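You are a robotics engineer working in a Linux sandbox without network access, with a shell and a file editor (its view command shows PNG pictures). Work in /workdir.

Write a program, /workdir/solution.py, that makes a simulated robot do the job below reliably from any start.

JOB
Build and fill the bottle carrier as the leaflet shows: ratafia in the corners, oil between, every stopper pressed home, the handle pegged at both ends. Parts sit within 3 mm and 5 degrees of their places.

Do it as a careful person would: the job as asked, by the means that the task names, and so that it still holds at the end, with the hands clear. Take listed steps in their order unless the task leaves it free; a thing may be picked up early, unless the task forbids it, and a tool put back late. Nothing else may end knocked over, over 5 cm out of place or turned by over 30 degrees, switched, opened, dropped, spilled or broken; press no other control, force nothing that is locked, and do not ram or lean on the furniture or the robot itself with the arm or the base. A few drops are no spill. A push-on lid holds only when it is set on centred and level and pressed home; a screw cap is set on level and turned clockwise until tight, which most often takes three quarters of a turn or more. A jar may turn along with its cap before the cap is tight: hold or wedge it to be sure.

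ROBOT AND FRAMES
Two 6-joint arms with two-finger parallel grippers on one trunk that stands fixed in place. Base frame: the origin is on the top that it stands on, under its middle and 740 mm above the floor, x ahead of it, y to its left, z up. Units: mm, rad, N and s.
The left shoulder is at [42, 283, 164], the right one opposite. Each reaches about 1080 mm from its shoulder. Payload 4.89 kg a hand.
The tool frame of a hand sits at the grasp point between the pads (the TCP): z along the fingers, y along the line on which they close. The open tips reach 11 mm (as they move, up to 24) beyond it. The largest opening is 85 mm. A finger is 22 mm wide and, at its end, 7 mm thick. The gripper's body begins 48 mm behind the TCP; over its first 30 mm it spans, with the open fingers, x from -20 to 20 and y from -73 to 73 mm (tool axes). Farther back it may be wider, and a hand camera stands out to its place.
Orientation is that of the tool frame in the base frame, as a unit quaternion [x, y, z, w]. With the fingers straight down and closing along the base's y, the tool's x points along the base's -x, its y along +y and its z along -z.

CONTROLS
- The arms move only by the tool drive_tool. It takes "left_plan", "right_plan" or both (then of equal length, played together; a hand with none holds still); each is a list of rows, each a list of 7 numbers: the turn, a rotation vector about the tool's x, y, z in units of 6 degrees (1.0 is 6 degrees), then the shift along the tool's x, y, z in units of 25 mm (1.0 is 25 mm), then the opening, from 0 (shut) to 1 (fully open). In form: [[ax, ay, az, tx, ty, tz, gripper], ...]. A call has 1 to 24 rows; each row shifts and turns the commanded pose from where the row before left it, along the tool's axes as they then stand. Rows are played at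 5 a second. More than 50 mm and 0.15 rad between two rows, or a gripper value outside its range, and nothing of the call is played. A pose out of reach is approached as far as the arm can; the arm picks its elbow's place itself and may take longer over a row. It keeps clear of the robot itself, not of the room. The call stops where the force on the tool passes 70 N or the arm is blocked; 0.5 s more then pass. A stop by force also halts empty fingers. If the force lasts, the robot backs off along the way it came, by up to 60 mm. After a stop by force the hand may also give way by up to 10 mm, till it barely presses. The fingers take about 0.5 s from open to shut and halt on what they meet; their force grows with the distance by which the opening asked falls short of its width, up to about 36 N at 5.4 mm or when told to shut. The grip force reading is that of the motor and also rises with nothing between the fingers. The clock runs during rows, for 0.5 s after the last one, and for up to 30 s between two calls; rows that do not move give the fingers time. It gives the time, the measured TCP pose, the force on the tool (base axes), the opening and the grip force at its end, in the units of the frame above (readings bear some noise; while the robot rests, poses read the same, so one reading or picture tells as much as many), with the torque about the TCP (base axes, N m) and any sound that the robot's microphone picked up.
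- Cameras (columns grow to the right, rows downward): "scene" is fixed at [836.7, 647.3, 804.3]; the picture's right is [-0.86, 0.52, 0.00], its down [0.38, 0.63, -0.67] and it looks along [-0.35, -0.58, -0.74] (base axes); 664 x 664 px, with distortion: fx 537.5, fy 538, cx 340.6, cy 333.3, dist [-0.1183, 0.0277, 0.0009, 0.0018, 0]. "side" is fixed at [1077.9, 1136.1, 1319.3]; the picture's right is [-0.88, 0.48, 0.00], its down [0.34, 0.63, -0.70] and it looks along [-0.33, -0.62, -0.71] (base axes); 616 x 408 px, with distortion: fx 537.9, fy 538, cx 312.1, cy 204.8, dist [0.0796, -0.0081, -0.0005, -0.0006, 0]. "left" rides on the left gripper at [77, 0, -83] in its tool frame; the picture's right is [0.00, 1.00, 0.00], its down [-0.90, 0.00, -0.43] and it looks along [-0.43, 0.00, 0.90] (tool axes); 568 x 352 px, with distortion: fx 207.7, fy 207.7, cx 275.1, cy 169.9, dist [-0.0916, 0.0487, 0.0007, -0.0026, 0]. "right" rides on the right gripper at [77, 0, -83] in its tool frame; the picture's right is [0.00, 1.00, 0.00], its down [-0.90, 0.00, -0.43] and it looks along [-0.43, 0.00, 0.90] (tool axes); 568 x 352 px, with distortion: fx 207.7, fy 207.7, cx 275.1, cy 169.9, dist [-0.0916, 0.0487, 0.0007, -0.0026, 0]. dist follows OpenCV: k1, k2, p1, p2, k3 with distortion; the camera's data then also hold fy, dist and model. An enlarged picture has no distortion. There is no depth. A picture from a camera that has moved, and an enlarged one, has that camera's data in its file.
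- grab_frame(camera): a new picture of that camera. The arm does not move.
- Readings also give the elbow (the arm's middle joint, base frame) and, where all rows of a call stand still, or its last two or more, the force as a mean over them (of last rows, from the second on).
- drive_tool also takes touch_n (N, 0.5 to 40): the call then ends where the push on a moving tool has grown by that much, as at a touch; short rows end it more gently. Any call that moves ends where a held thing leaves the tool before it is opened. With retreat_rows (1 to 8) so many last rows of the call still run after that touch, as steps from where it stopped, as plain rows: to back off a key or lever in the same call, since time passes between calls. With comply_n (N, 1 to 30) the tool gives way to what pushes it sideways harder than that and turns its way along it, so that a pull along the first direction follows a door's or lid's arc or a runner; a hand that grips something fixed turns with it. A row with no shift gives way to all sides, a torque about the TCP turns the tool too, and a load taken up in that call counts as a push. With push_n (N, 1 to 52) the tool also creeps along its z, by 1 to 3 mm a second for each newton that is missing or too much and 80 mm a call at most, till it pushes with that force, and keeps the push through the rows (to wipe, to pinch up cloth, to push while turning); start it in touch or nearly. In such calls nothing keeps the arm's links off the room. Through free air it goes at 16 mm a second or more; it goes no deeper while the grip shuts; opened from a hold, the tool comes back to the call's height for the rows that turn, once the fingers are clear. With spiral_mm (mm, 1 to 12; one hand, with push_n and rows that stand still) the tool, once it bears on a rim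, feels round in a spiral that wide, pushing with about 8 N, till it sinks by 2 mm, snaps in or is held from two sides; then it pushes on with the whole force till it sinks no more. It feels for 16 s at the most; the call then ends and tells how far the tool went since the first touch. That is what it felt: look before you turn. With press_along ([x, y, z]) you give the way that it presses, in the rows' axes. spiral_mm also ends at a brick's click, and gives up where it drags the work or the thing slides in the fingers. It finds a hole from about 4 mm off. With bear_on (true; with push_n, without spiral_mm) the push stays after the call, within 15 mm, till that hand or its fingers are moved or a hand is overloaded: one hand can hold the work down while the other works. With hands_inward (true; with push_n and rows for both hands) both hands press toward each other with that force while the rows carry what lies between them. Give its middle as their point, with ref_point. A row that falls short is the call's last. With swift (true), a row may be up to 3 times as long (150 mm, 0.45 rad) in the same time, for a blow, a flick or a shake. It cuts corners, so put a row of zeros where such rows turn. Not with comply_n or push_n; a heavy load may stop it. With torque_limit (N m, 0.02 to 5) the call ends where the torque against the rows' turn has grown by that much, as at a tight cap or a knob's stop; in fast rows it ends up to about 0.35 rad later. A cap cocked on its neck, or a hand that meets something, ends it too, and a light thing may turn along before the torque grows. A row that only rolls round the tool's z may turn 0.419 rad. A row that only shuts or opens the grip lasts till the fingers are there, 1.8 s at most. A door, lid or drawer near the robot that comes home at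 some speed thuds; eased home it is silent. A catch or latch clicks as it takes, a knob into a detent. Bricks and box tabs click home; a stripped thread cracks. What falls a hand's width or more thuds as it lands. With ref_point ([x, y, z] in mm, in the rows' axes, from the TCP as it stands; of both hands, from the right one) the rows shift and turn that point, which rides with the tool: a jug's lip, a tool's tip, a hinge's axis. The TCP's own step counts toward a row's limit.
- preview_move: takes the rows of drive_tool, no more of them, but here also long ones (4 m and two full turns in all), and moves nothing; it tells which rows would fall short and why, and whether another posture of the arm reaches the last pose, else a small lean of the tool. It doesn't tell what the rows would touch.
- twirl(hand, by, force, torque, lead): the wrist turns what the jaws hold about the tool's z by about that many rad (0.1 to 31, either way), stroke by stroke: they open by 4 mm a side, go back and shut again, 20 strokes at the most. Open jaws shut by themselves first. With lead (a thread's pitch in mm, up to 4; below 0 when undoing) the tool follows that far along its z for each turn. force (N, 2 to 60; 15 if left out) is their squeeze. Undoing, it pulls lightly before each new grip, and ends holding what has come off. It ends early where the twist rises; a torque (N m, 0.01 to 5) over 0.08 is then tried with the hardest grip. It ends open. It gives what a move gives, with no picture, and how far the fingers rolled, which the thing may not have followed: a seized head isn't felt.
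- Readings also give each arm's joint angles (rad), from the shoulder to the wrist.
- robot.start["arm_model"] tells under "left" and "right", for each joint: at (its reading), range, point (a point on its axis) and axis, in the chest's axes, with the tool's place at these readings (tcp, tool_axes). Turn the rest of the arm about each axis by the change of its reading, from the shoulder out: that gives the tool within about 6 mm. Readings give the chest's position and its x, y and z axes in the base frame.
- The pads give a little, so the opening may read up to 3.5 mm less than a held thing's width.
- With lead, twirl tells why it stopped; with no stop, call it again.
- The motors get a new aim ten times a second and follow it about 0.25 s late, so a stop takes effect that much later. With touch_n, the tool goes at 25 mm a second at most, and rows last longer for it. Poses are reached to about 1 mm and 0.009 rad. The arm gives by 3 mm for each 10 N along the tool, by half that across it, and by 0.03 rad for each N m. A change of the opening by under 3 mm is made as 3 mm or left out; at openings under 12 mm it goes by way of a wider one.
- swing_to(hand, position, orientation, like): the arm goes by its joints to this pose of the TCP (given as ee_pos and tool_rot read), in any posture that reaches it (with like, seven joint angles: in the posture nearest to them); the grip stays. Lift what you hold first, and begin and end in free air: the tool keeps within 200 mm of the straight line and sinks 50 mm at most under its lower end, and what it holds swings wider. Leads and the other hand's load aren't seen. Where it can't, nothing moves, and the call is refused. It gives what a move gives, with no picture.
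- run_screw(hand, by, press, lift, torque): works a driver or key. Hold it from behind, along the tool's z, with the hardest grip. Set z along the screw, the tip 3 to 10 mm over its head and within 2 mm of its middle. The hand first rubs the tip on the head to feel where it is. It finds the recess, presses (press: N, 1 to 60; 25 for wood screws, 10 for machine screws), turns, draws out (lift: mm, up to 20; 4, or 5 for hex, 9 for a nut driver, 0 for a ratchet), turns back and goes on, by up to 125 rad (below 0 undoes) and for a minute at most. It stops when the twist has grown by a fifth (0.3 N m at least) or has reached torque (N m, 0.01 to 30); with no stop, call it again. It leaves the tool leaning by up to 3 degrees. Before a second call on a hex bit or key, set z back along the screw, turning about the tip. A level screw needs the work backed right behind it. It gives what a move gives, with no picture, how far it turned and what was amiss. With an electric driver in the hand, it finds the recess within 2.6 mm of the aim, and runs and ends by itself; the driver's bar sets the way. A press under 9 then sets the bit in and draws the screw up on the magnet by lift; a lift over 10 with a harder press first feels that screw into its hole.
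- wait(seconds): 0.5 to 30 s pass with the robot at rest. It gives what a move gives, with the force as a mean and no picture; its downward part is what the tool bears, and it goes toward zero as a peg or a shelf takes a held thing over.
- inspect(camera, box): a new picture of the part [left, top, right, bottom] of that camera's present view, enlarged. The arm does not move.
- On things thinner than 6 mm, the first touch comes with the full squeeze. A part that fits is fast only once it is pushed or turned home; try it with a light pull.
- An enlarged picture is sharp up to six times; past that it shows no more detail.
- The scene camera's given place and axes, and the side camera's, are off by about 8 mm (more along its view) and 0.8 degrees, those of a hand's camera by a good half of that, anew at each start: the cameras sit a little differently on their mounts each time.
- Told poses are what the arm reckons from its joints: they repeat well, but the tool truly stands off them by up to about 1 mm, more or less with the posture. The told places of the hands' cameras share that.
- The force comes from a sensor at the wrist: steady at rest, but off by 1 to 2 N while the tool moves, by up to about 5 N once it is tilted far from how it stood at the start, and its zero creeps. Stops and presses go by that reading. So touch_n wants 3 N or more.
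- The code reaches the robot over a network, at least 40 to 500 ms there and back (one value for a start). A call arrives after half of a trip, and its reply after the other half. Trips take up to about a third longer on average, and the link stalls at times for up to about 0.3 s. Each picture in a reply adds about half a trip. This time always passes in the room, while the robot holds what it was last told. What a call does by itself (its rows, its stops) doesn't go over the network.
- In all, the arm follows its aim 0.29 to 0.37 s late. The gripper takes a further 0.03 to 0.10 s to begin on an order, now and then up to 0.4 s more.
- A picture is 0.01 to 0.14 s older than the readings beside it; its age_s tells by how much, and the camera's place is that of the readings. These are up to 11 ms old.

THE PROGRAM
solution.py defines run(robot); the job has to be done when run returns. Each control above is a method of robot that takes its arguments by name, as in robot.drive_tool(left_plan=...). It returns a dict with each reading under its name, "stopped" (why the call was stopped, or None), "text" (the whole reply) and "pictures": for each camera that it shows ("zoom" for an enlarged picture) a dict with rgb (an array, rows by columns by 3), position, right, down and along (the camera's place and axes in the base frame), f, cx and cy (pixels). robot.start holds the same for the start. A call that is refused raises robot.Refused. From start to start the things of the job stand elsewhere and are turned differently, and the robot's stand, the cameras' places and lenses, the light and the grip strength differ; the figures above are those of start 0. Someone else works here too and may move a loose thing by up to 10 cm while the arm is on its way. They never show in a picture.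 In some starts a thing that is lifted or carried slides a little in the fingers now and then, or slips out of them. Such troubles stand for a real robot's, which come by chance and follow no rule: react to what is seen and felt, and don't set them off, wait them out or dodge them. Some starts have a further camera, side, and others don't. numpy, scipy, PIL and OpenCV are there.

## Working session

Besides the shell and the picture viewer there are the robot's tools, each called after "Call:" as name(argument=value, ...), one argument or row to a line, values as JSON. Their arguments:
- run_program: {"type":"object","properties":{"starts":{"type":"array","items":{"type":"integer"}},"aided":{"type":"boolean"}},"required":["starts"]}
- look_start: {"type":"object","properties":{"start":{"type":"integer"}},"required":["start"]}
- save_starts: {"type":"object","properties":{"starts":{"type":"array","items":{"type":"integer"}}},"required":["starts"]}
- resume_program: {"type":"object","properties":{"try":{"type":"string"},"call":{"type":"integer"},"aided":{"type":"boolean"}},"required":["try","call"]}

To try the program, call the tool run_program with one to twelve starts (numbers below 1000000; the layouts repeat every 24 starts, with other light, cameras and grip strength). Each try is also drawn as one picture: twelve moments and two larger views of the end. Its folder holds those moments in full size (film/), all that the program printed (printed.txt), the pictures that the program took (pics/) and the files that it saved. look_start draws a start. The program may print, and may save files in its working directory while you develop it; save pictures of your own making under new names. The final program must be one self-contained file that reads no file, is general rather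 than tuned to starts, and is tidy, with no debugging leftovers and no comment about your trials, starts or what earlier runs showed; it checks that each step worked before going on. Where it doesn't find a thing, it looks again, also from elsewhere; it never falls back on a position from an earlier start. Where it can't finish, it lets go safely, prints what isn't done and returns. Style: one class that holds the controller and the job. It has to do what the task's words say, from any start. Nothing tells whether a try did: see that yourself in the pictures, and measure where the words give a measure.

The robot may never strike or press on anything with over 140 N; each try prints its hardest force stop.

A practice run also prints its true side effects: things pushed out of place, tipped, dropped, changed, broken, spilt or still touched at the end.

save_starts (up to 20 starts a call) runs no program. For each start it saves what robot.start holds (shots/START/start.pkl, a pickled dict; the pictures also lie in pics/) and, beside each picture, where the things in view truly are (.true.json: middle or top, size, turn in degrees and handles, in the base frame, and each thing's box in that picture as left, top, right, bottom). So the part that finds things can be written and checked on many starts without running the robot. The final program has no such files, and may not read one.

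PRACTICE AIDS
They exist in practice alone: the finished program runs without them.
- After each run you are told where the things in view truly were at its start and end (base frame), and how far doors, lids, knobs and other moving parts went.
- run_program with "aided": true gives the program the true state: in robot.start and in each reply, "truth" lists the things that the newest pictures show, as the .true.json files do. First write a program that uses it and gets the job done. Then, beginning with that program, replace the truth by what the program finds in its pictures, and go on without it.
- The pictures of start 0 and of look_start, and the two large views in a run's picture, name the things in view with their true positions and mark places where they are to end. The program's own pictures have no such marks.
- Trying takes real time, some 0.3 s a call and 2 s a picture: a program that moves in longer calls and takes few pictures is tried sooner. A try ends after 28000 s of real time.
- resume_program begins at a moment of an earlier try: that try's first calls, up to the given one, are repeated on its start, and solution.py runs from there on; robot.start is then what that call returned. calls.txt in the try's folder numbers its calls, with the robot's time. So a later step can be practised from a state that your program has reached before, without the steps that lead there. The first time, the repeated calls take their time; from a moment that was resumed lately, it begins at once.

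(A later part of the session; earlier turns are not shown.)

```bash
cd /workdir; ls; ls dev; wc -l dev/p*_*.py; cat dev/mk.sh; cat dev/p5_core.py
```

```text
__pycache__
dev
pics
runs
shots
solution.py
start0
ed.py
lay.py
lib.py
meas.py
mk.sh
mont.py
p1_geom.py
p2_parts.py
p3_vision.py
p4_search.py
p5_core.py
p6_job.py
probe_lib.py
res.py
shares.py
show.py
sim.py
worlds.pkl
worlds.py
x_collect.py
x_dev.py
x_drop.py
   228 dev/p1_geom.py
   302 dev/p2_parts.py
   160 dev/p3_vision.py
   262 dev/p4_search.py
   387 dev/p5_core.py
   648 dev/p6_job.py
    47 dev/probe_lib.py
  2034 total
cd /workdir; cat dev/p[1-7]_*.py $@ > solution.py; python3 -m py_compile solution.py && wc -l solution.py
# ---------------------------------------------------------------- the controller and the job

OPEN = 85.0
HIGH = 430.0
AMPLE = 22.0
LIFT = 35.0
WIDE_BOX, PADS_BOX = (85, 0, 465, 235), (145, 150, 405, 311)
TRIES = 4
# Where a part's tip tries to enter, in rounds with a new look before each.
OFFSETS = np.array([[(0, 0), (0, 0), (0.5, 0), (-0.5, 0), (0, 0.5)], [(0, 0), (0, -0.5), (0.9, 0.4), (-0.9, -0.4), (-0.4, 0.9)],
                    [(0.4, -0.9), (1.4, 0), (-1.4, 0), (0, 1.3), (0, -1.3)]])
LOOSE = ("handle", "long divider", "short divider", "cork", "bottle", "peg")
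HOLDERS = {"long divider": "rack", "short divider": "rack", "cork": "tray", "handle": "stand"}


class Trouble(Exception):
    """A step did not work out."""


class CarrierJob:
    def __init__(self, robot):
        self.robot = robot
        self.read = robot.start
        chest = shift(*robot.start["chest position"])
        chest[:3, :3] = np.array(robot.start["chest axes"], float).T
        self.arms = {hand: self.arm_from(robot.start["arm_model"][hand], chest) for hand in HANDS}
        self.aim = {hand: self.tool(hand) for hand in HANDS}
        self.jaws = {hand: OPEN for hand in HANDS}
        self.load = {hand: None for hand in HANDS}
        self.mount = {hand: CAMERA.copy() for hand in HANDS}
        self.lens = {hand: robot.start["pictures"][hand] for hand in HANDS}
        self.told_mount = {hand: [inv(self.tool(hand)) @ camera_pose(self.lens[hand])] for hand in HANDS}
        self.barred = {hand: [] for hand in HANDS}
        self.skins = {}
        self.things = []
        self.upset = set()
        self.walls = walls(np.inf, True) + walls(np.inf, False)[1:]
        self.table = None
        self.carrier = None
        self.seats = seats()

    # ------------------------------------------------------------ readings

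    @staticmethod
    def arm_from(model, chest):
        tool = shift(*model["tcp"])
        tool[:3, :3] = Rotation.from_matrix(np.array(model["tool_axes"], float).T).as_matrix()
        spheres = arm_spheres(model)
        return Bag(at=np.array(model["at"], float), range=np.array(model["range"], float), tool=chest @ tool,
                   points=apply(chest, model["point"]), axes=unit(np.array(model["axis"], float) @ chest[:3, :3].T),
                   links=spheres[:, 0].astype(int), middles=apply(chest, spheres[:, 1:4]), radii=spheres[:, 4])

    def tool(self, hand):
        pose = shift(*self.read[hand + "_ee_pos"])
        pose[:3, :3] = Rotation.from_quat(self.read[hand + "_tool_rot"]).as_matrix()
        return pose

    def angles(self, hand):
        return np.array(self.read[hand + "_joint angles"], float)

    def force(self, hand):
        return np.array(self.read[hand + "_force"], float)

    def width(self, hand):
        return max(self.read[hand + "_width"], 0.0)

    @staticmethod
    def other(hand):
        return HANDS[hand == HANDS[0]]

    def all_of(self, kind, where=None):
        return [t for t in self.things if t.kind == kind and where in (None, t.where)]

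    # ------------------------------------------------------------ keeping clear

    def blocks_of(self, *kinds):
        return [b for t in self.things if t.kind in kinds for b in placed(t.pose, SHAPES[t.kind].blocks)]

    def obstacles(self, skip=()):
        things = [t for t in self.things if t.where != "hand" and not any(t is s for s in skip)]
        return POST + self.walls + [b for t in things for b in placed(t.pose, SHAPES[t.kind].blocks)]

    def spheres(self, hand, angles):
        """The middles and radii of the spheres round an arm, the hand's last."""
        arm = self.arms[hand]
        poses = link_poses(arm, angles)
        links = poses[arm.links]
        middles = (links[:, :3, :3] @ arm.middles[..., None])[..., 0] + links[:, :3, 3]
        middles = np.vstack([middles, apply(poses[-1] @ arm.tool, HAND_SPHERES[:, :3])])
        return middles, np.r_[arm.radii, HAND_SPHERES[:, 3]]

    def hand_skin(self, width):
        if round(width) not in self.skins:
            self.skins[round(width)] = skin(hand_blocks(round(width)) + CAMERA_BODY, 11)
        return self.skins[round(width)]

    def arm_room(self, hand, angles, packed, rival):
        """How near an arm's links come to the packed blocks, to its own hand and to the other arm."""
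        if angles is None:
            return -np.inf
        middles, radii = self.spheres(hand, angles)
        links, last = slice(0, -len(HAND_SPHERES)), slice(-len(HAND_SPHERES) - 6, None)
        upper = np.flatnonzero(self.arms[hand].links <= 1)
        room = (distances(packed, middles[links]) - radii[links]).min()
        room = min(room, gap((middles[upper], radii[upper]), (middles[last], radii[last])))
        return room if rival is None else min(room, gap((middles, radii), rival) - 12)

    def gauge(self, hand, width, blocks, carried=None, rival=None):
        """A function that tells how much room, up to AMPLE, the arm, the hand and its load have at a pose."""
        packed, own = pack(blocks), self.hand_skin(width)
        points = own if carried is None else np.vstack([own, carried])
        cells, cell_of = np.unique(np.round(points / 30) * 30, axis=0, return_inverse=True)

        def room(pose, angles):
            least = min(AMPLE, self.arm_room(hand, angles, packed, rival), apply(pose, points)[:, 2].min() + 6)
            close = distances(packed, apply(pose, cells)) < least + 26
            if close.any():
                near = [column[close.any(axis=1)] for column in packed]
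                least = min(least, distances(near, apply(pose, points[close.any(axis=0)[cell_of.ravel()]])).min())
            return least

        return Bag(hand=hand, room=room, lowest=lambda pose: apply(pose, points)[:, 2].min(), laden=carried is not None)

    def present_gauge(self, hand):
        return self.gauge(hand, self.jaws[hand], self.obstacles(), self.carried(hand), self.rival(hand))

    def posture(self, hand, pose):
        """The joint angles for a pose, whichever way the wrist has to turn to get there."""
        arm = self.arms[hand]
        seed = arm.at.copy()
        seed[-1] += wrap(heading_of(pose) - heading_of(arm.tool)) * np.sign(arm.axes[-1, 2])
        return follow(arm, seed, pose, unwind=True)

    def postures(self, hand, angles, poses):
        """The joint angles at poses that follow closely on one another; None from where they are out of reach."""
        for pose in poses:
            angles = None if angles is None else follow(self.arms[hand], angles, pose)
            yield angles

    def room(self, gauge, poses, enough=0.0):
        """The least room along the poses; the search ends once it is not enough."""
        least = AMPLE
        for pose, angles in zip(poses, self.postures(gauge.hand, self.posture(gauge.hand, poses[0]), poses)):
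            least = min(least, gauge.room(pose, angles))
            if least <= enough:
                break
        return least

    def carried(self, hand):
        thing = self.load[hand]
        return None if thing is None else apply(thing.grip, SHAPES[thing.kind].skin)

    def rival(self, hand, pose=None):
        """The spheres round the other arm as it stands, or as it would with its tool at a pose."""
        other = self.other(hand)
        return self.spheres(other, self.angles(other) if pose is None else self.posture(other, pose))

    def home(self, hand):
        base = self.arms[hand].points[0]
        return hand_pose([base[0] + 350, base[1] * 0.61, HIGH + 80])

    def corners(self, gauge, start, goal):
        """Poses that a way may pass: above its ends, farther out, toward the other arm, and at home."""
        base, home = self.arms[gauge.hand].points[0], self.home(gauge.hand)
        poses = [start, goal] + [home] * (not gauge.laden)
        for end in (start, goal):
            out = unit((end[:3, 3] - base) * [1, 1, 0])
            rises = [45] + [z - gauge.lowest(end) for z in (155, 210, 290) if z > gauge.lowest(end) + 10]
            asides = (0 * X, out * 110, out * 220, out * -90, Y * -120 * np.sign(base[1]))
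            poses += [shift(*aside + Z * rise) @ end for rise in rises for aside in asides]
            poses.append(shift(*(home - end)[:3, 3]) @ end)
        return [Bag(pose=pose, low=gauge.lowest(pose), heading=heading_of(pose), rows=None) for pose in poses]

    def stretch(self, gauge, a, b, ends):
        """The rows from one corner to the next and by how much they lack good room; None if they are not clear."""
        if not hasattr(b, "angles"):
            b.angles = self.posture(gauge.hand, b.pose)
            b.room = gauge.room(b.pose, b.angles)
        allowed = lambda pose, slope: min(end.room - 2 + np.linalg.norm((pose - end.pose)[:3, 3]) * slope for end in ends)
        if b.room < min(4, allowed(b.pose, 0.025)):
            return None
        spin = (b.angles[-1] - a.angles[-1]) * np.sign(self.arms[gauge.hand].axes[-1, 2])
        laps = round((spin - wrap(b.heading - a.heading)) / (2 * np.pi))
        pace = 20 if min(a.low, b.low) < 190 and apart(a.pose, b.pose) > 20 else 30 if gauge.laden else 48
        rows, lack = line(a.pose, b.pose, pace, 0.11 if gauge.laden else 0.14, laps, ease=True), 0.0
        for pose, angles in zip(rows, self.postures(gauge.hand, a.angles, rows)):
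            room = gauge.room(pose, angles)
            if room < min(4, allowed(pose, 0.025)):
                return None
            lack = max(lack, min(15, allowed(pose, 0.08)) - room)
        return rows, lack

    def route(self, gauge, start, goal):
        """The rows' poses on a clear way, or None. Short ways that pass above the bottles are preferred."""
        corners = self.corners(gauge, start, goal)
        first, last = ends = corners[:2]
        for end in ends:
            end.angles = self.posture(gauge.hand, end.pose)
            end.room = gauge.room(end.pose, end.angles)
        if last.room < 0 or first.angles is None:
            return None
        length = lambda a, b: np.linalg.norm((a.pose - b.pose)[:3, 3]) + 40 * (a is not b)
        risk = lambda a, b: apart(a.pose, b.pose) * np.interp(min(a.low, b.low), (140, 154, 209), (3, 0.5, 0))
        queue = [(0.0, 0, 0, 0.0, [])]
        while queue:
            guess, here, before, cost, rows = heapq.heappop(queue)
            corner = corners[here]
            if corner.rows is None and rows is None:
                found = self.stretch(gauge, corners[before], corner, ends)
                if found:
                    toll = 25 * found[1]
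                    heapq.heappush(queue, (guess + toll, here, before, cost + toll, corners[before].rows + found[0]))
            elif corner.rows is None:
                corner.rows = rows
                if corner is last:
                    return rows
                for k, then in enumerate(corners):
                    total = cost + length(corner, then) + risk(corner, then)
                    heapq.heappush(queue, (total + 1.2 * length(then, last), k, here, total, None))
        return None

    # ------------------------------------------------------------ moving

    def drive(self, hand, poses, width=None, **options):
        """Plays the poses as rows; returns why the robot stopped, or None."""
        if len(self.clear_part(hand, poses)) < len(poses):
            raise Trouble(f"the {hand} arm has no room for its move")
        self.jaws[hand] = self.jaws[hand] if width is None else width
        for first in range(0, len(poses), 24):
            chain = [self.aim[hand]] + poses[first:first + 24]
            steps = [step_of(inv(a) @ b) for a, b in zip(chain, chain[1:])]
            rows = [np.r_[s[3:] / (6 * DEG), s[:3] / 25, self.jaws[hand] / OPEN].tolist() for s in steps]
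            self.read = self.call("drive_tool", **{hand + "_plan": rows}, **options)
            stopped = self.read["stopped"]
            self.aim[hand] = self.tool(hand) if stopped else chain[-1]
            if stopped and "row's line" in stopped:
                way = unit(chain[-1][:3, 3] - chain[0][:3, 3])
                self.aim[hand] = shift(*way * (way @ (self.tool(hand) - chain[0])[:3, 3])) @ chain[0]
            self.check_loads()
            short = "out of reach" in self.read["text"] and np.linalg.norm((self.tool(hand) - self.aim[hand])[:3, 3]) > 2.5
            if short or (stopped and "blocked" in stopped):
                self.aim[hand] = self.tool(hand)
                self.barred[hand].append(self.aim[hand])
                raise Trouble(f"the {hand} arm could not go on")
            if stopped:
                return stopped
        return None

    def call(self, control, **arguments):
        try:
            return getattr(self.robot, control)(**arguments)
        except self.robot.Refused as refusal:
            raise Trouble(f"{control} was refused: {refusal}") from None

    def check_loads(self):
        """Notices a part that has left the fingers."""
        for hand, thing in self.load.items():
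            if thing and self.width(hand) < thing.grasp.thick / 2:
                thing.where, self.load[hand] = "fixed" if thing is self.carrier else "table", None
                self.upset |= HOLDERS.keys() & {thing.kind}
                raise Trouble(f"the {thing.kind} slipped out of the fingers")

    def move(self, hand, goal, width=None, pace=25.0):
        """A straight move that ends at rest in free air."""
        self.glide(hand, line(self.aim[hand], goal, pace, 0.11, ease=True), width)

    def glide(self, hand, poses, width=None, **options):
        stopped = self.drive(hand, poses + poses[-1:], width, **options)
        error, astray = step_of(inv(self.aim[hand]) @ self.tool(hand)), unlike(self.aim[hand], self.tool(hand))
        self.aim[hand] = self.aim[hand] @ nudge(error * (1.0 if astray > 2.5 else 0.3))
        if stopped or astray > 15:
            raise Trouble(f"the {hand} hand did not get where it was sent: {stopped}")

    def clear_part(self, hand, poses):
        """The first of the poses, for as long as the arm's links stay clear."""
        packed, rival, angles = pack(self.obstacles()), self.rival(hand), self.angles(hand)
        limit = min(self.arm_room(hand, angles, packed, rival), 0) - 2
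        clear = [self.arm_room(hand, at, packed, rival) > limit for at in self.postures(hand, angles, poses)]
        return poses[:(clear + [False]).index(False)]

    def rise(self, hand, height):
        """Lifts a hand straight up by that much, or as far as its arm has room."""
        poses = self.clear_part(hand, line(self.aim[hand], shift(z=height) @ self.aim[hand], 15, ease=True))
        if height > 0 and poses:
            self.glide(hand, poses)

    def go(self, hand, goal, width=None, **options):
        """Takes the hand to the goal round everything known, if there is a way; returns whether there was."""
        poses = self.route(self.present_gauge(hand), self.aim[hand], goal)
        if poses:
            self.glide(hand, poses, width, **options)
        return bool(poses)

    def travel(self, hand, goal, **options):
        if not self.go(hand, goal, **options):
            self.make_way(hand)
            if not self.go(hand, goal, **options):
                raise Trouble(f"no clear way for the {hand} hand")

    def park(self, hand):
        """Takes a hand up and aside, keeping what it holds upright; returns whether it is there."""
        goal = self.home(hand)
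        if self.load[hand]:
            goal = shift(*(goal - self.aim[hand])[:3, 3]) @ self.aim[hand]
        return np.linalg.norm((goal - self.aim[hand])[:3, 3]) < 10 or self.go(hand, goal)

    def make_way(self, hand):
        """Parks the other hand; this one goes first if it has to."""
        if not self.park(self.other(hand)):
            self.park(hand)
            self.park(self.other(hand))

    def set_jaws(self, hand, width):
        self.drive(hand, [self.aim[hand]] * 3, width)

    def settle(self, hand, goal, tolerance=0.6, tip=(0, 0, 0), back=Z):
        """Corrects the aim until a point of the tool really stands as it would at the goal.

        The joints stick on small steps, so each correction comes in anew from a little way back.
        """
        for _ in range(4):
            miss = apply(goal, tip) - apply(self.tool(hand), tip)
            twist = step_of(inv(self.tool(hand)) @ goal)[3:]
            twist *= abs(twist) > np.array([0.45, 0.45, 0.22]) * DEG
            if np.linalg.norm(miss - 0.7 * back * (back @ miss)) < tolerance and not twist.any():
                return
            gain = 1.0 if np.linalg.norm(miss) > 1.5 else 0.7
            aim = shift(*miss * gain) @ self.aim[hand] @ shift(*tip) @ turn(twist * 0.8) @ shift(*-np.array(tip))
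            if self.drive(hand, line(self.aim[hand], shift(*back * 5) @ aim, 10, 0.05) + [shift(*back * 2) @ aim, aim, aim]):
                raise Trouble(f"the {hand} hand was stopped while it was aiming")

    def feel(self, hand, way, force, pace=4.0):
        """Moves by the way (base axes) until the push has grown by the force; returns whether it did."""
        poses = self.clear_part(hand, line(self.aim[hand], shift(*way) @ self.aim[hand], pace))
        return self.drive(hand, poses, touch_n=force) is not None

    def spiral(self, hand, way):
        """Pushes lightly along the way and feels round until the held part sinks in."""
        along = self.aim[hand][:3, :3].T @ way
        self.drive(hand, [self.aim[hand]] * 3, push_n=8, spiral_mm=3, press_along=along.tolist())
        self.aim[hand] = self.tool(hand)

    # ------------------------------------------------------------ looking

    def camera(self, hand):
        return self.tool(hand) @ self.mount[hand]

    def snap(self, hand, box):
        """An enlarged picture of a part of the hand camera's view."""
        picture = self.call("inspect", camera=hand, box=[int(round(v)) for v in box])["pictures"]["zoom"]
        told = camera_pose(picture)
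        self.told_mount[hand].append(inv(self.tool(hand)) @ told)
        usual = CAMERA @ nudge(np.median([step_of(inv(CAMERA) @ m) for m in self.told_mount[hand]], axis=0))
        tool = told @ inv(usual)
        blockers = placed(tool, hand_blocks(self.width(hand) - 2.4 * bool(self.load[hand])))
        blockers += placed(self.tool(self.other(hand)), hand_blocks(self.width(self.other(hand))) + CAMERA_BODY)
        for side in HANDS:
            upper = np.flatnonzero(self.arms[side].links <= 1)[::2]
            middles, radii = self.spheres(side, self.angles(side))
            blockers += [(shift(*middles[k]), np.full(3, 0.85 * radii[k]), False) for k in upper]
        view = make_view(picture, tool @ self.mount[hand], blockers)
        view.hand, view.tool = hand, tool
        return view

    def look(self, hand, points, border=8.0):
        """A picture that just holds the points, with a border (mm) round them."""
        lens = self.lens[hand]
        local = apply(inv(self.camera(hand)), points)
        local[:, 2] = np.maximum(local[:, 2], 20)
        rays = np.vstack([local + [x, y, 0] for x in (-border, border) for y in (-border, border)])
        rays = np.clip(rays[:, :2] / rays[:, 2:], -1.6, 1.6)
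        k1, k2 = lens.get("dist", np.zeros(2))[:2]
        square = (rays ** 2).sum(axis=1, keepdims=True)
        pixels = rays * (1 + k1 * square + k2 * square ** 2) * lens["f"] + [lens["cx"], lens["cy"]]
        size = np.array(lens["rgb"].shape[1::-1], float)
        low, high = np.clip(pixels.min(axis=0), 0, size), np.clip(pixels.max(axis=0), 0, size)
        half = size / 2 * np.clip(((high - low) / size).max(), 1 / 5, 1)
        middle = np.clip((low + high) / 2, half, size - half)
        return self.snap(hand, np.r_[middle - half, middle + half])

    def facing(self, hand, point, distance, heading, lean, above=0.15):
        """The tool's pose from which the camera sees the point at that distance, just above its middle."""
        pose = hand_pose([0, 0, 0], heading, lean)
        camera = pose @ self.mount[hand]
        return shift(*(point - camera[:3, :3] @ unit(Z - Y * above) * distance - camera[:3, 3])) @ pose
```

```bash
cd /workdir; cat dev/p6_job.py | head -420
```

```text
    # ------------------------------------------------------------ finding the things

    def scan(self, spots_and_headings, pad_views=None):
        """Wide pictures from high above the table, by each empty hand in turn on its own side."""
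        views = []
        for hand, side in zip(HANDS, SIDES):
            if self.load[hand]:
                continue
            self.make_way(hand)
            for x, y, heading in spots_and_headings:
                if self.go(hand, hand_pose([x, side * y, HIGH], side * heading * DEG), OPEN):
                    views.append(self.snap(hand, WIDE_BOX))
                    if pad_views is not None and y > 200:
                        pad_views.append(self.snap(hand, PADS_BOX))
            self.park(hand)
        return views

    def calibrate_cameras(self, views, pad_views):
        """Finds how each camera really sits on its hand."""
        own = lambda some, hand: [view for view in some if view.hand == hand]
        for view in pad_views:
            view.blockers = []
        for hand in HANDS:
            for view in own(pad_views, hand):
                view.pose = CAMERA
            self.mount[hand] = inv(fit(PADS, np.eye(4), own(pad_views, hand), [13, 13, 13, 0, 0, 0]).pose) @ CAMERA
        for view in views + pad_views:
            view.pose = view.tool @ self.mount[view.hand]
        for carrier, _ in spots("carrier", views, TABLE, table_top(views), POST, 2):
            mounts = {hand: calibrate(self.mount[hand], own(pad_views, hand), own(views, hand), carrier) for hand in HANDS}
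            if all(mount is not None for mount in mounts.values()):
                self.mount = mounts
                return True
        return False

    def take_stock(self, views, least):
        """Renews the list of things from wide pictures, given the least merit of a find; returns whether all are there."""
        self.table = table_top(views) if self.table is None else self.table
        bases = [b for arm in self.arms.values() for b in placed(flat(*arm.points[0][:2]), [drum(85, 0, 100)])]
        for kind, merit in (("leaflet", 0.15), ("carrier", 0.2)):
            for pose in find(kind, views, TABLE, self.table, POST + bases, 1, merit):
                if not self.all_of(kind):
                    self.things.append(Bag(kind=kind, pose=pose, where="fixed"))
                for thing in self.all_of(kind, "fixed"):
                    change = yaw_of(pose) - yaw_of(thing.pose)
                    self.place(thing, pose @ turn(Z * (wrap(change, SIGNS[kind].period) - change)))
            for view in views:
                view.blockers += self.blocks_of("leaflet")
        if not self.all_of("leaflet") or not self.all_of("carrier"):
            return False
        self.carrier = self.all_of("carrier")[0]
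        self.walls = walls(self.table[..., 0].max(), abs(yaw_of(self.all_of("leaflet")[0].pose)) < np.pi / 2)
        old = [t for t in self.things if t.where == "table"]
        self.things = [t for t in self.things if t.where != "table"]
        for kind in LOOSE:
            known = self.obstacles(skip=self.all_of(HOLDERS.get(kind))) + bases
            poses = find(kind, views, TABLE, self.table, known, self.missing(kind), least) if self.missing(kind) else []
            self.enlist(kind, poses, [t for t in old if t.kind == kind and not askew(t.pose)], views)
        return not any(map(self.missing, LOOSE))

    def missing(self, kind):
        return sum(seat.kind == kind for seat in self.seats) - len(self.all_of(kind))

    def enlist(self, kind, poses, old, views):
        """Lists the parts found upright at the poses, and old ones that may be hidden.

        Where one of the kind has fallen, only those are believed that still stand in their old places.
        """
        if kind in self.upset:
            self.things += [t for t in old if any(apart(t.pose, pose) < 4 for pose in poses)]
            return
        for pose in poses:
            self.things.append(Bag(kind=kind, pose=pose, where="table", oil=kind == "bottle" and holds_oil(views, pose)))
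            if kind in HOLDERS and all(apart(pose, holder.pose) > 10 for holder in self.all_of(HOLDERS[kind])):
                self.things.append(Bag(kind=HOLDERS[kind], pose=flat(*pose[:2, 3], yaw_of(pose)), where="fixed"))
        unseen = [t for t in old if all(apart(t.pose, pose) > 15 for pose in poses)]
        self.things += unseen[:self.missing(kind)]

    def look_round(self, points):
        """Close pictures of the points from all the sides that a free hand gets to."""
        middle, views = points.mean(axis=0), []
        for hand in sorted(HANDS, key=lambda h: np.linalg.norm(self.arms[h].points[0] - middle)):
            if len(views) < 3 and not self.load[hand]:
                self.make_way(hand)
                for heading in np.arange(-150, 180, 60) * DEG:
                    if any(self.go(hand, self.facing(hand, middle, 340, heading, lean * DEG), OPEN) for lean in (24, 12, 0)):
                        views.append(self.look(hand, points, 45))
                self.park(hand)
        return views

    def hunt(self, kind, views):
        """Looks closely at whatever has the colour of a missing part, which may lie anyhow."""
        known = lambda: self.obstacles(skip=self.all_of(HOLDERS.get(kind)))
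        for cloud in clouds(kind, views, self.table, known())[:self.missing(kind) + 3]:
            if self.missing(kind) and np.median(distance_to(known(), cloud)) > 3:
                close = self.look_round(cloud)
                result = trace(kind, close, self.table, known(), cloud) if len(close) > 1 else None
                if result and result.share > 0.65 and result.merit > 0.3:
                    self.things.append(Bag(kind=kind, pose=result.pose, where="table", oil=False))
                    self.upset |= HOLDERS.keys() & {kind}

    def survey(self):
        """Looks the whole table over, and again from other places if something is missing."""
        first = self.carrier is None
        pad_views = [] if first else None
        views = self.scan([(430, 265, h) for h in (120, 0, -120)] + [(440, 130, h) for h in (-179, -60, 60)], pad_views)
        calibrated = not first or self.calibrate_cameras(views, pad_views)
        if calibrated and not self.upset and self.take_stock(views, 0.2):
            return
        x = 330 if self.carrier is None else np.clip(self.carrier.pose[0, 3] + 70, 270, 540)
        views += self.scan([(x, 110, h) for h in (90, -30, -150)] + [(x, 260, h) for h in (-170, -50, 70)])
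        if calibrated or self.calibrate_cameras(views, pad_views):
            self.take_stock(views, 0.11)
        if self.carrier is None:
            raise Trouble("the carrier or the leaflet was not found")
        for kind in LOOSE:
            if kind != "bottle" and self.missing(kind):
                self.hunt(kind, views)

    def place(self, thing, pose):
        """Notes a thing's new pose; what sits in the carrier goes with it."""
        for inside in self.things if thing is self.carrier else ():
            if inside.where == "carrier":
                inside.pose = pose @ inv(thing.pose) @ inside.pose
        thing.pose = pose

    def in_the_way(self, thing):
        """The blocks that may hide a thing."""
        held = [b for hand in HANDS if self.load[hand] and self.load[hand] is not thing
                for b in placed(self.tool(hand) @ self.load[hand].grip, SHAPES[self.load[hand].kind].blocks)]
        return self.obstacles(skip=[thing]) + held

    def measure(self, hand, thing):
        """Fits a thing to a close picture; it must be about where it was expected, and lie the same way up."""
        part, span, lying = SHAPES[thing.kind], HANDLING[thing.kind].loose, UPRIGHT
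        view = self.look(hand, apply(thing.pose, part.skin), 12)
        if askew(thing.pose):
            span, lying = [6, 6, 0, 0, 0, 5 * DEG], shift(*-apply(thing.pose, part.skin.mean(axis=0))) @ thing.pose
            part = Bag(blocks=placed(lying, part.blocks), edges=moved(lying, part.edges), tone=part.tone)
        for play in (0 * np.ones(6), np.array([0, 0, 1.2, 0.3 * DEG, 0.3 * DEG, 0])):
            start = thing.pose @ inv(lying)
            result = fit(part, start, [view], span + play, blockers=self.in_the_way(thing))
            if result.share > (0.35 if thing.kind == "bottle" else 0.6) and result.count >= 20:
                break
    def measure_grip(self, hand, views):
        """Fits the held part to pictures; that it has slid in the fingers is believed only on good evidence."""
        thing, tool = self.load[hand], self.tool(hand)
        part, span = SHAPES[thing.kind], HANDLING[thing.kind].held
        across = thing.grip[1, :3]
        square = turn(Z * np.arctan2(-across[0], across[1]) * (span[5] == 0))
        pinch = apply(inv(thing.grip @ square), [0, 0, tip_reach(self.width(hand)) - 10])
        best = None
        for wider in (0.3, 1, 2.5):
            if wider <= 1 or best.share < 0.55:
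                result = fit(part, tool @ thing.grip @ square, views, span * [wider, 1, wider, 1, wider, 1], pinch,
                             self.obstacles(), 2500 * max(wider, 1) ** 2)
                best = result if best is None or result.share > best.share + 0.08 else best
        if best.share < 0.45 or best.count < 20:
            raise Trouble(f"the {thing.kind} was not seen in the fingers")
        thing.grip = inv(tool) @ best.pose @ inv(square)

    # ------------------------------------------------------------ taking

    def planning_gauge(self, hand, width, skip, carried=None):
        """A gauge for work that is done with the other hand parked."""
        return self.gauge(hand, width, self.obstacles(skip), carried, self.rival(hand, self.home(self.other(hand))))

    def ease_of(self, gauge, pose, way):
        """How good a pose is, with the straight way from it: ample room first, then a natural posture."""
        if pose[2, 2] > -np.cos(62 * DEG) or gauge.lowest(pose) < 0:
            return -np.inf
        poses = [shift(*way * t) @ pose for t in (0, 0.25, 0.6, 1)]
        room = self.room(gauge, poses, 1.0)
        if room <= 1.0 or any(unlike(at, bar) < 45 for at in poses for bar in self.barred[gauge.hand]):
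            return -np.inf
        base, wrist = abs(self.posture(gauge.hand, pose)[[0, -1]])
        return 10 * min(room, 14) ** 0.5 - 1.5 * wrist - 8 * base - 40 * max(wrist - 2.75, 0) - 14 * tilt_of(pose)

    def holds(self, things, hands, grasps=None, pose=None):
        """The ways to take one of the things, where it is or at the pose; the easiest first."""
        found = []
        for thing, hand in ((thing, hand) for thing in things for hand in hands):
            gauges, place = {}, thing.pose if pose is None else pose
            for grasp in grasps or HANDLING[thing.kind].grasps:
                gauge = gauges[grasp.opening] = gauges.get(grasp.opening) or self.planning_gauge(hand, grasp.opening, [thing])
                at = place @ grasp.pose
                way = way_out(place, at) * LIFT
                found.append(Bag(ease=self.ease_of(gauge, at, way) - grasp.flaw, hand=hand, thing=thing, grasp=grasp,
                                 grip=inv(grasp.pose), gauge=gauge, lifted=shift(*way) @ at))
        return sorted((hold for hold in found if hold.ease > -np.inf), key=lambda hold: -hold.ease)

    def can_fetch(self, hold):
        return self.route(hold.gauge, self.home(hold.hand), hold.lifted) is not None

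    def can_bring(self, hold, *stops):
        """Whether the hand has a way along the stops with the thing in it."""
        gauge = self.planning_gauge(hold.hand, hold.grasp.thick, [hold.thing], apply(hold.grip, SHAPES[hold.thing.kind].skin))
        return all(self.route(gauge, a, b) for a, b in zip((hold.lifted,) + stops, stops) if not np.allclose(a, b))

    def best_target(self, hold, seat):
        """The ease of the best way round in which a held part is brought into its seat, and that place."""
        way, pose = HANDLING[seat.kind], self.carrier.pose @ seat.pose
        skip = [hold.thing, self.bottle_under(seat) if seat.kind == "cork" else None]
        gauge = self.planning_gauge(hold.hand, hold.grasp.thick + 8, skip)
        options = [(self.ease_of(gauge, pose @ spin @ inv(hold.grip), pose[:3, :3] @ way.entry), spin) for spin in way.turns]
        for ease, spin in sorted(options, key=lambda option: -option[0])[:3]:
            stops = [pose @ shift(*off) @ spin @ inv(hold.grip) for off in (way.lookout, way.entry)]
            if ease > -np.inf and self.can_bring(hold, *stops):
                return ease, seat.pose @ spin
        return -np.inf, None

    def bottle_under(self, seat):
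        return next(s.part for s in self.seats if s.kind == "bottle" and apart(s.pose, seat.pose) < 1)

    def suiting(self, seat):
        return [thing for thing in self.all_of(seat.kind, "table") if thing.oil == seat.oil]

    def choose(self, seat, things, pose=None):
        """The hold on one of the things that serves a seat best, or None."""
        def serves(hold):
            hold.ease += self.best_target(hold, seat)[0]
            return hold.ease > -np.inf and self.can_fetch(hold)

        holds = filter(serves, self.holds(things, HANDS, pose=pose))
        return max(islice(holds, 3), key=lambda hold: hold.ease, default=None)

    def pick(self, hold):
        """Looks at a thing once more, takes it and lifts it clear."""
        hand, thing, grasp = hold.hand, hold.thing, hold.grasp
        self.make_way(hand)
        if self.jaws[hand] != grasp.opening:
            self.set_jaws(hand, grasp.opening)
        higher = [shift(z=(HANDLING[thing.kind].hover - LIFT) * share) @ hold.lifted for share in (1, 0.5)]
        if not any(self.room(hold.gauge, [hold.lifted, pose]) > 4 and self.go(hand, pose) for pose in higher):
            self.travel(hand, hold.lifted)
        self.measure(hand, thing)
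        self.grab(hand, thing, grasp)
        self.move(hand, shift(*way_out(thing.pose, self.aim[hand]) * LIFT) @ self.aim[hand], pace=12)

    def grab(self, hand, thing, grasp):
        """Lowers the open fingers round a thing and shuts them."""
        goal = thing.pose @ grasp.pose
        way = way_out(thing.pose, goal) * 32
        self.move(hand, shift(*way) @ goal)
        self.settle(hand, shift(*way) @ goal, 0.8)
        if self.feel(hand, -way, 6, 5):
            raise Trouble(f"the fingers met something on the way to the {thing.kind}")
        self.settle(hand, goal, 0.8)
        grip = inv(self.tool(hand)) @ thing.pose
        self.set_jaws(hand, 0)
        if not -4.2 < self.width(hand) - grasp.thick < 2.5:
            self.set_jaws(hand, grasp.opening)
            raise Trouble(f"the fingers did not close on the {thing.kind}")
        thing.grasp, thing.grip = grasp, shift(y=-(grip @ grasp.pose)[1, 3]) @ grip
        thing.where, self.load[hand] = "hand", thing

    def let_go(self, hand, where, width, back):
        """Opens the fingers and draws them back."""
        thing, self.load[hand] = self.load[hand], None
        thing.where = where
        self.place(thing, self.tool(hand) @ thing.grip)
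        self.set_jaws(hand, width)
        self.move(hand, shift(*back) @ self.aim[hand], pace=15)

    # ------------------------------------------------------------ making room

    def free_places(self, thing, yaws, margin, rests=(UPRIGHT,)):
        """Poses on the bare table, the nearest to the thing's own first."""
        blocks, points = self.obstacles([thing]), SHAPES[thing.kind].skin
        points = points[::len(points) // 400 + 1]
        arm = np.linalg.norm(points[:, :2], axis=1).max()
        steps = [(x, y, yaw, rest) for x in range(-260, 261, 20) for y in range(-260, 261, 20) for yaw in yaws for rest in rests]
        for x, y, yaw, rest in sorted(steps, key=lambda step: np.hypot(*step[:2]) + arm * abs(step[2])):
            pose = flat(thing.pose[0, 3] + x, thing.pose[1, 3] + y, yaw_of(thing.pose) + yaw, -apply(rest, points)[:, 2].min()) @ rest
            if within(self.table, pose[:2, 3]) > arm + 10 and np.linalg.norm(pose[:2, 3]) > 170:
                near = [b for b in blocks if apart(b[0], pose) < arm + margin + np.linalg.norm(b[1])]
                if distance_to(near + POST, apply(pose, points)).min() > margin:
                    yield pose

    def set_down(self, hand, pose):
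        """Puts what the hand holds on the table, or back into its holder."""
        thing = self.load[hand]
        goal = shift(z=LIFT) @ pose @ inv(thing.grip)
        self.travel(hand, goal)
        self.settle(hand, goal)
        if not self.feel(hand, -Z * (LIFT + 15), 4, 3):
            raise Trouble(f"the {thing.kind} did not come down on anything")
        if thing.kind in HOLDERS and not askew(pose) and pose[2, 3] > 3 and (goal - self.tool(hand))[2, 3] < LIFT - 5:
            self.spiral(hand, -Z)
        self.let_go(hand, "fixed" if thing is self.carrier else "table", thing.grasp.opening, Z * LIFT)
        self.place(thing, shift(*(thing.pose - pose)[:2, 3]) @ pose)
        self.rise(hand, HANDLING[thing.kind].hover - LIFT)
        self.measure(hand, thing)

    def put_back(self):
        """Empties the hands: each part goes back to where it was taken from."""
        for hand in HANDS:
            if self.load[hand]:
                self.set_down(hand, self.load[hand].pose)

    def relocate(self, thing, grasps, places, suits):
        """Moves a thing to the first place that suits and that a hand can take it to; returns whether there was one."""
        self.put_back()
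        holds = list(islice(filter(self.can_fetch, self.holds([thing], HANDS, grasps)), 8))
        for pose in places if holds else ():
            able = (hold for hold in holds if self.ease_of(hold.gauge, pose @ hold.grasp.pose, Z * LIFT) > -np.inf)
            first = next(able, None)
            for hold in [first, *able] if first and suits(pose) else ():
                if self.can_bring(hold, shift(z=LIFT) @ pose @ hold.grasp.pose):
                    self.pick(hold)
                    self.set_down(hold.hand, pose)
                    return True
        return False

    def imagine(self, test, carrier, filled):
        """What a test gives with the carrier at that pose, so many seats filled, and of the loose parts only the pegs left."""
        present = self.things
        self.things = [t for t in present if t is not self.carrier and (t.where == "fixed" or t.kind == "peg")]
        self.things.append(Bag(kind="carrier", pose=carrier, where="fixed"))
        self.things += [Bag(kind=s.kind, pose=carrier @ s.pose, where="carrier") for s in self.seats[:filled]]
        result, self.things = test(), present
        return result

    def can_take(self, peg):
        return any(hold.ease > 8 and self.can_fetch(hold) for hold in self.holds([peg], HANDS, SHIFTING["peg"].grasps))

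    def make_room(self):
        """Moves the empty carrier if the hands could not get at its two ends once it is full, or at a peg beside it."""
        way = HANDLING["peg"]
        grip = inv(way.grasps[0].pose)
        tall, low = POST + self.walls + self.blocks_of("leaflet"), self.blocks_of("rack", "tray", "stand") + POST
        gauges = [(self.gauge(hand, 30, tall, rival=self.rival(hand, self.home(self.other(hand)))),
                   self.gauge(hand, 30, low, apply(grip, SHAPES["peg"].skin))) for hand in HANDS]

        def open_end(place, margin):
            poses = [place @ shift(*off) @ inv(grip) for off in (0 * X, way.entry, (way.entry + way.lookout) / 2, way.lookout)]
            return any(self.room(wide, poses, margin) > margin and self.room(near, poses[:2]) > 3
                       and abs(self.posture(wide.hand, poses[0])[-1]) < 2.9 for wide, near in gauges)

        def will_do(carrier, margin):
            return (all(open_end(carrier @ seat.pose, margin) for seat in self.seats[-2:])
                    and self.imagine(lambda: all(map(self.can_take, pegs)), carrier, 0))

        for pegs in (self.all_of("peg"), []):
            if will_do(self.carrier.pose, 5):
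                return
            for margin in (14, 7):
                places = self.free_places(self.carrier, np.arange(-90, 91, 10) * DEG, margin - 1)
                if self.relocate(self.carrier, None, places, lambda pose: will_do(pose, margin)):
                    return
        raise Trouble("there is no room to work at the carrier's ends")

    def lay_ready(self, thing, seat):
        """Moves a part to where a hand can take it for its seat; returns whether that could be done."""
        def handy(pose):
            return any(hold.ease > 12 for hold in self.holds([thing], HANDS, pose=pose)) and self.choose(seat, [thing], pose)

        def handy_at_the_end(pose):
            return self.imagine(lambda: handy(pose), self.carrier.pose, -2)

        way = SHIFTING[thing.kind]
        places = islice(self.free_places(thing, np.arange(-180, 180, 30) * DEG, 25, way.rests), 2500 * len(way.rests))
        self.upset |= HOLDERS.keys() & {thing.kind}
        return self.relocate(thing, way.grasps, places, handy_at_the_end if thing.kind == "peg" else handy)

    def free_pegs(self):
        """Moves the pegs that no hand could get at once the carrier is full."""
        for peg, seat in zip(self.all_of("peg", "table"), self.seats[-2:]):
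            if not self.imagine(lambda: self.can_take(peg), self.carrier.pose, -2):
                self.lay_ready(peg, seat)

    def bring_to_hand(self, seat):
        """Moves a part that no hand can take as it lies, or a bottle that stands in its way."""
        if any(self.lay_ready(thing, seat) for thing in self.suiting(seat)):
            return
        for thing in self.suiting(seat):
            for bottle in sorted(self.all_of("bottle", "table"), key=lambda b: apart(b.pose, thing.pose)):
                places, far = self.free_places(bottle, [0], 40), lambda pose: apart(pose, thing.pose) > 170
                if 0 < apart(bottle.pose, thing.pose) < 150 and self.relocate(bottle, None, places, far):
                    return
        raise Trouble(f"no {seat.kind} was found within reach")

    # ------------------------------------------------------------ putting

    def watch(self, hand, points, normal, later):
        """Takes the free hand to where its camera sees the points best, facing along the normal.

        It stays clear of the working hand's later poses. Returns whether there was such a place.
        """
        free = self.other(hand)
        rival = [np.concatenate(column) for column in zip(*(self.rival(free, pose) for pose in [self.aim[hand]] + later))]
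        gauge = self.gauge(free, OPEN, self.obstacles(), rival=rival)
        blocks = self.obstacles(skip=[self.carrier]) + placed(self.tool(hand), hand_blocks(self.width(hand)) + CAMERA_BODY)
        options = []
        for heading in np.arange(-180, 180, 15) * DEG:
            for lean, distance in ((30, 340), (15, 340), (0, 340), (30, 450), (12, 450), (-5, 450)):
                pose = self.facing(free, points.mean(axis=0), distance, heading, lean * DEG)
                if self.room(gauge, [pose]) > 15:
                    seen = 1 - hidden((pose @ self.mount[free])[:3, 3], points, blocks).mean()
                    square = min(abs(np.cos(heading) * normal[0] + np.sin(heading) * normal[1]), 0.8)
                    effort = abs(self.posture(free, pose) - self.angles(free)).sum()
                    options.append((3 * seen + 2 * square + lean * DEG - distance / 500 - 0.06 * effort, pose))
        return any(self.go(free, pose, OPEN) for _, pose in sorted(options, key=lambda option: -option[0])[:6])

    def sight(self, hand, watched):
        """Measures the carrier and the part that hangs over it, with the free hand's camera too if it watches."""
        shape, held = SHAPES["carrier"], apply(self.tool(hand), self.carried(hand))
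        self.measure(hand, self.carrier)
        views = [self.look(hand, held, 12)]
        if watched:
            view = self.look(self.other(hand), np.vstack([apply(self.carrier.pose, shape.skin), held[held[:, 2] < 150]]), 8)
            span = [3, 3, 2, 0.2 * DEG, 0.2 * DEG, 0.5 * DEG]
            seen = fit(shape, self.carrier.pose, [view], span, (0, 0, RIM), self.in_the_way(self.carrier))
            if seen.share > 0.4 and seen.count > 60:
                view.pose = self.carrier.pose @ inv(seen.pose) @ view.pose
                views.append(view)
        self.measure_grip(hand, views)

    def over(self, hand, target, way):
        """The tool's pose that holds the part that way (base axes) off its place in the carrier."""
```

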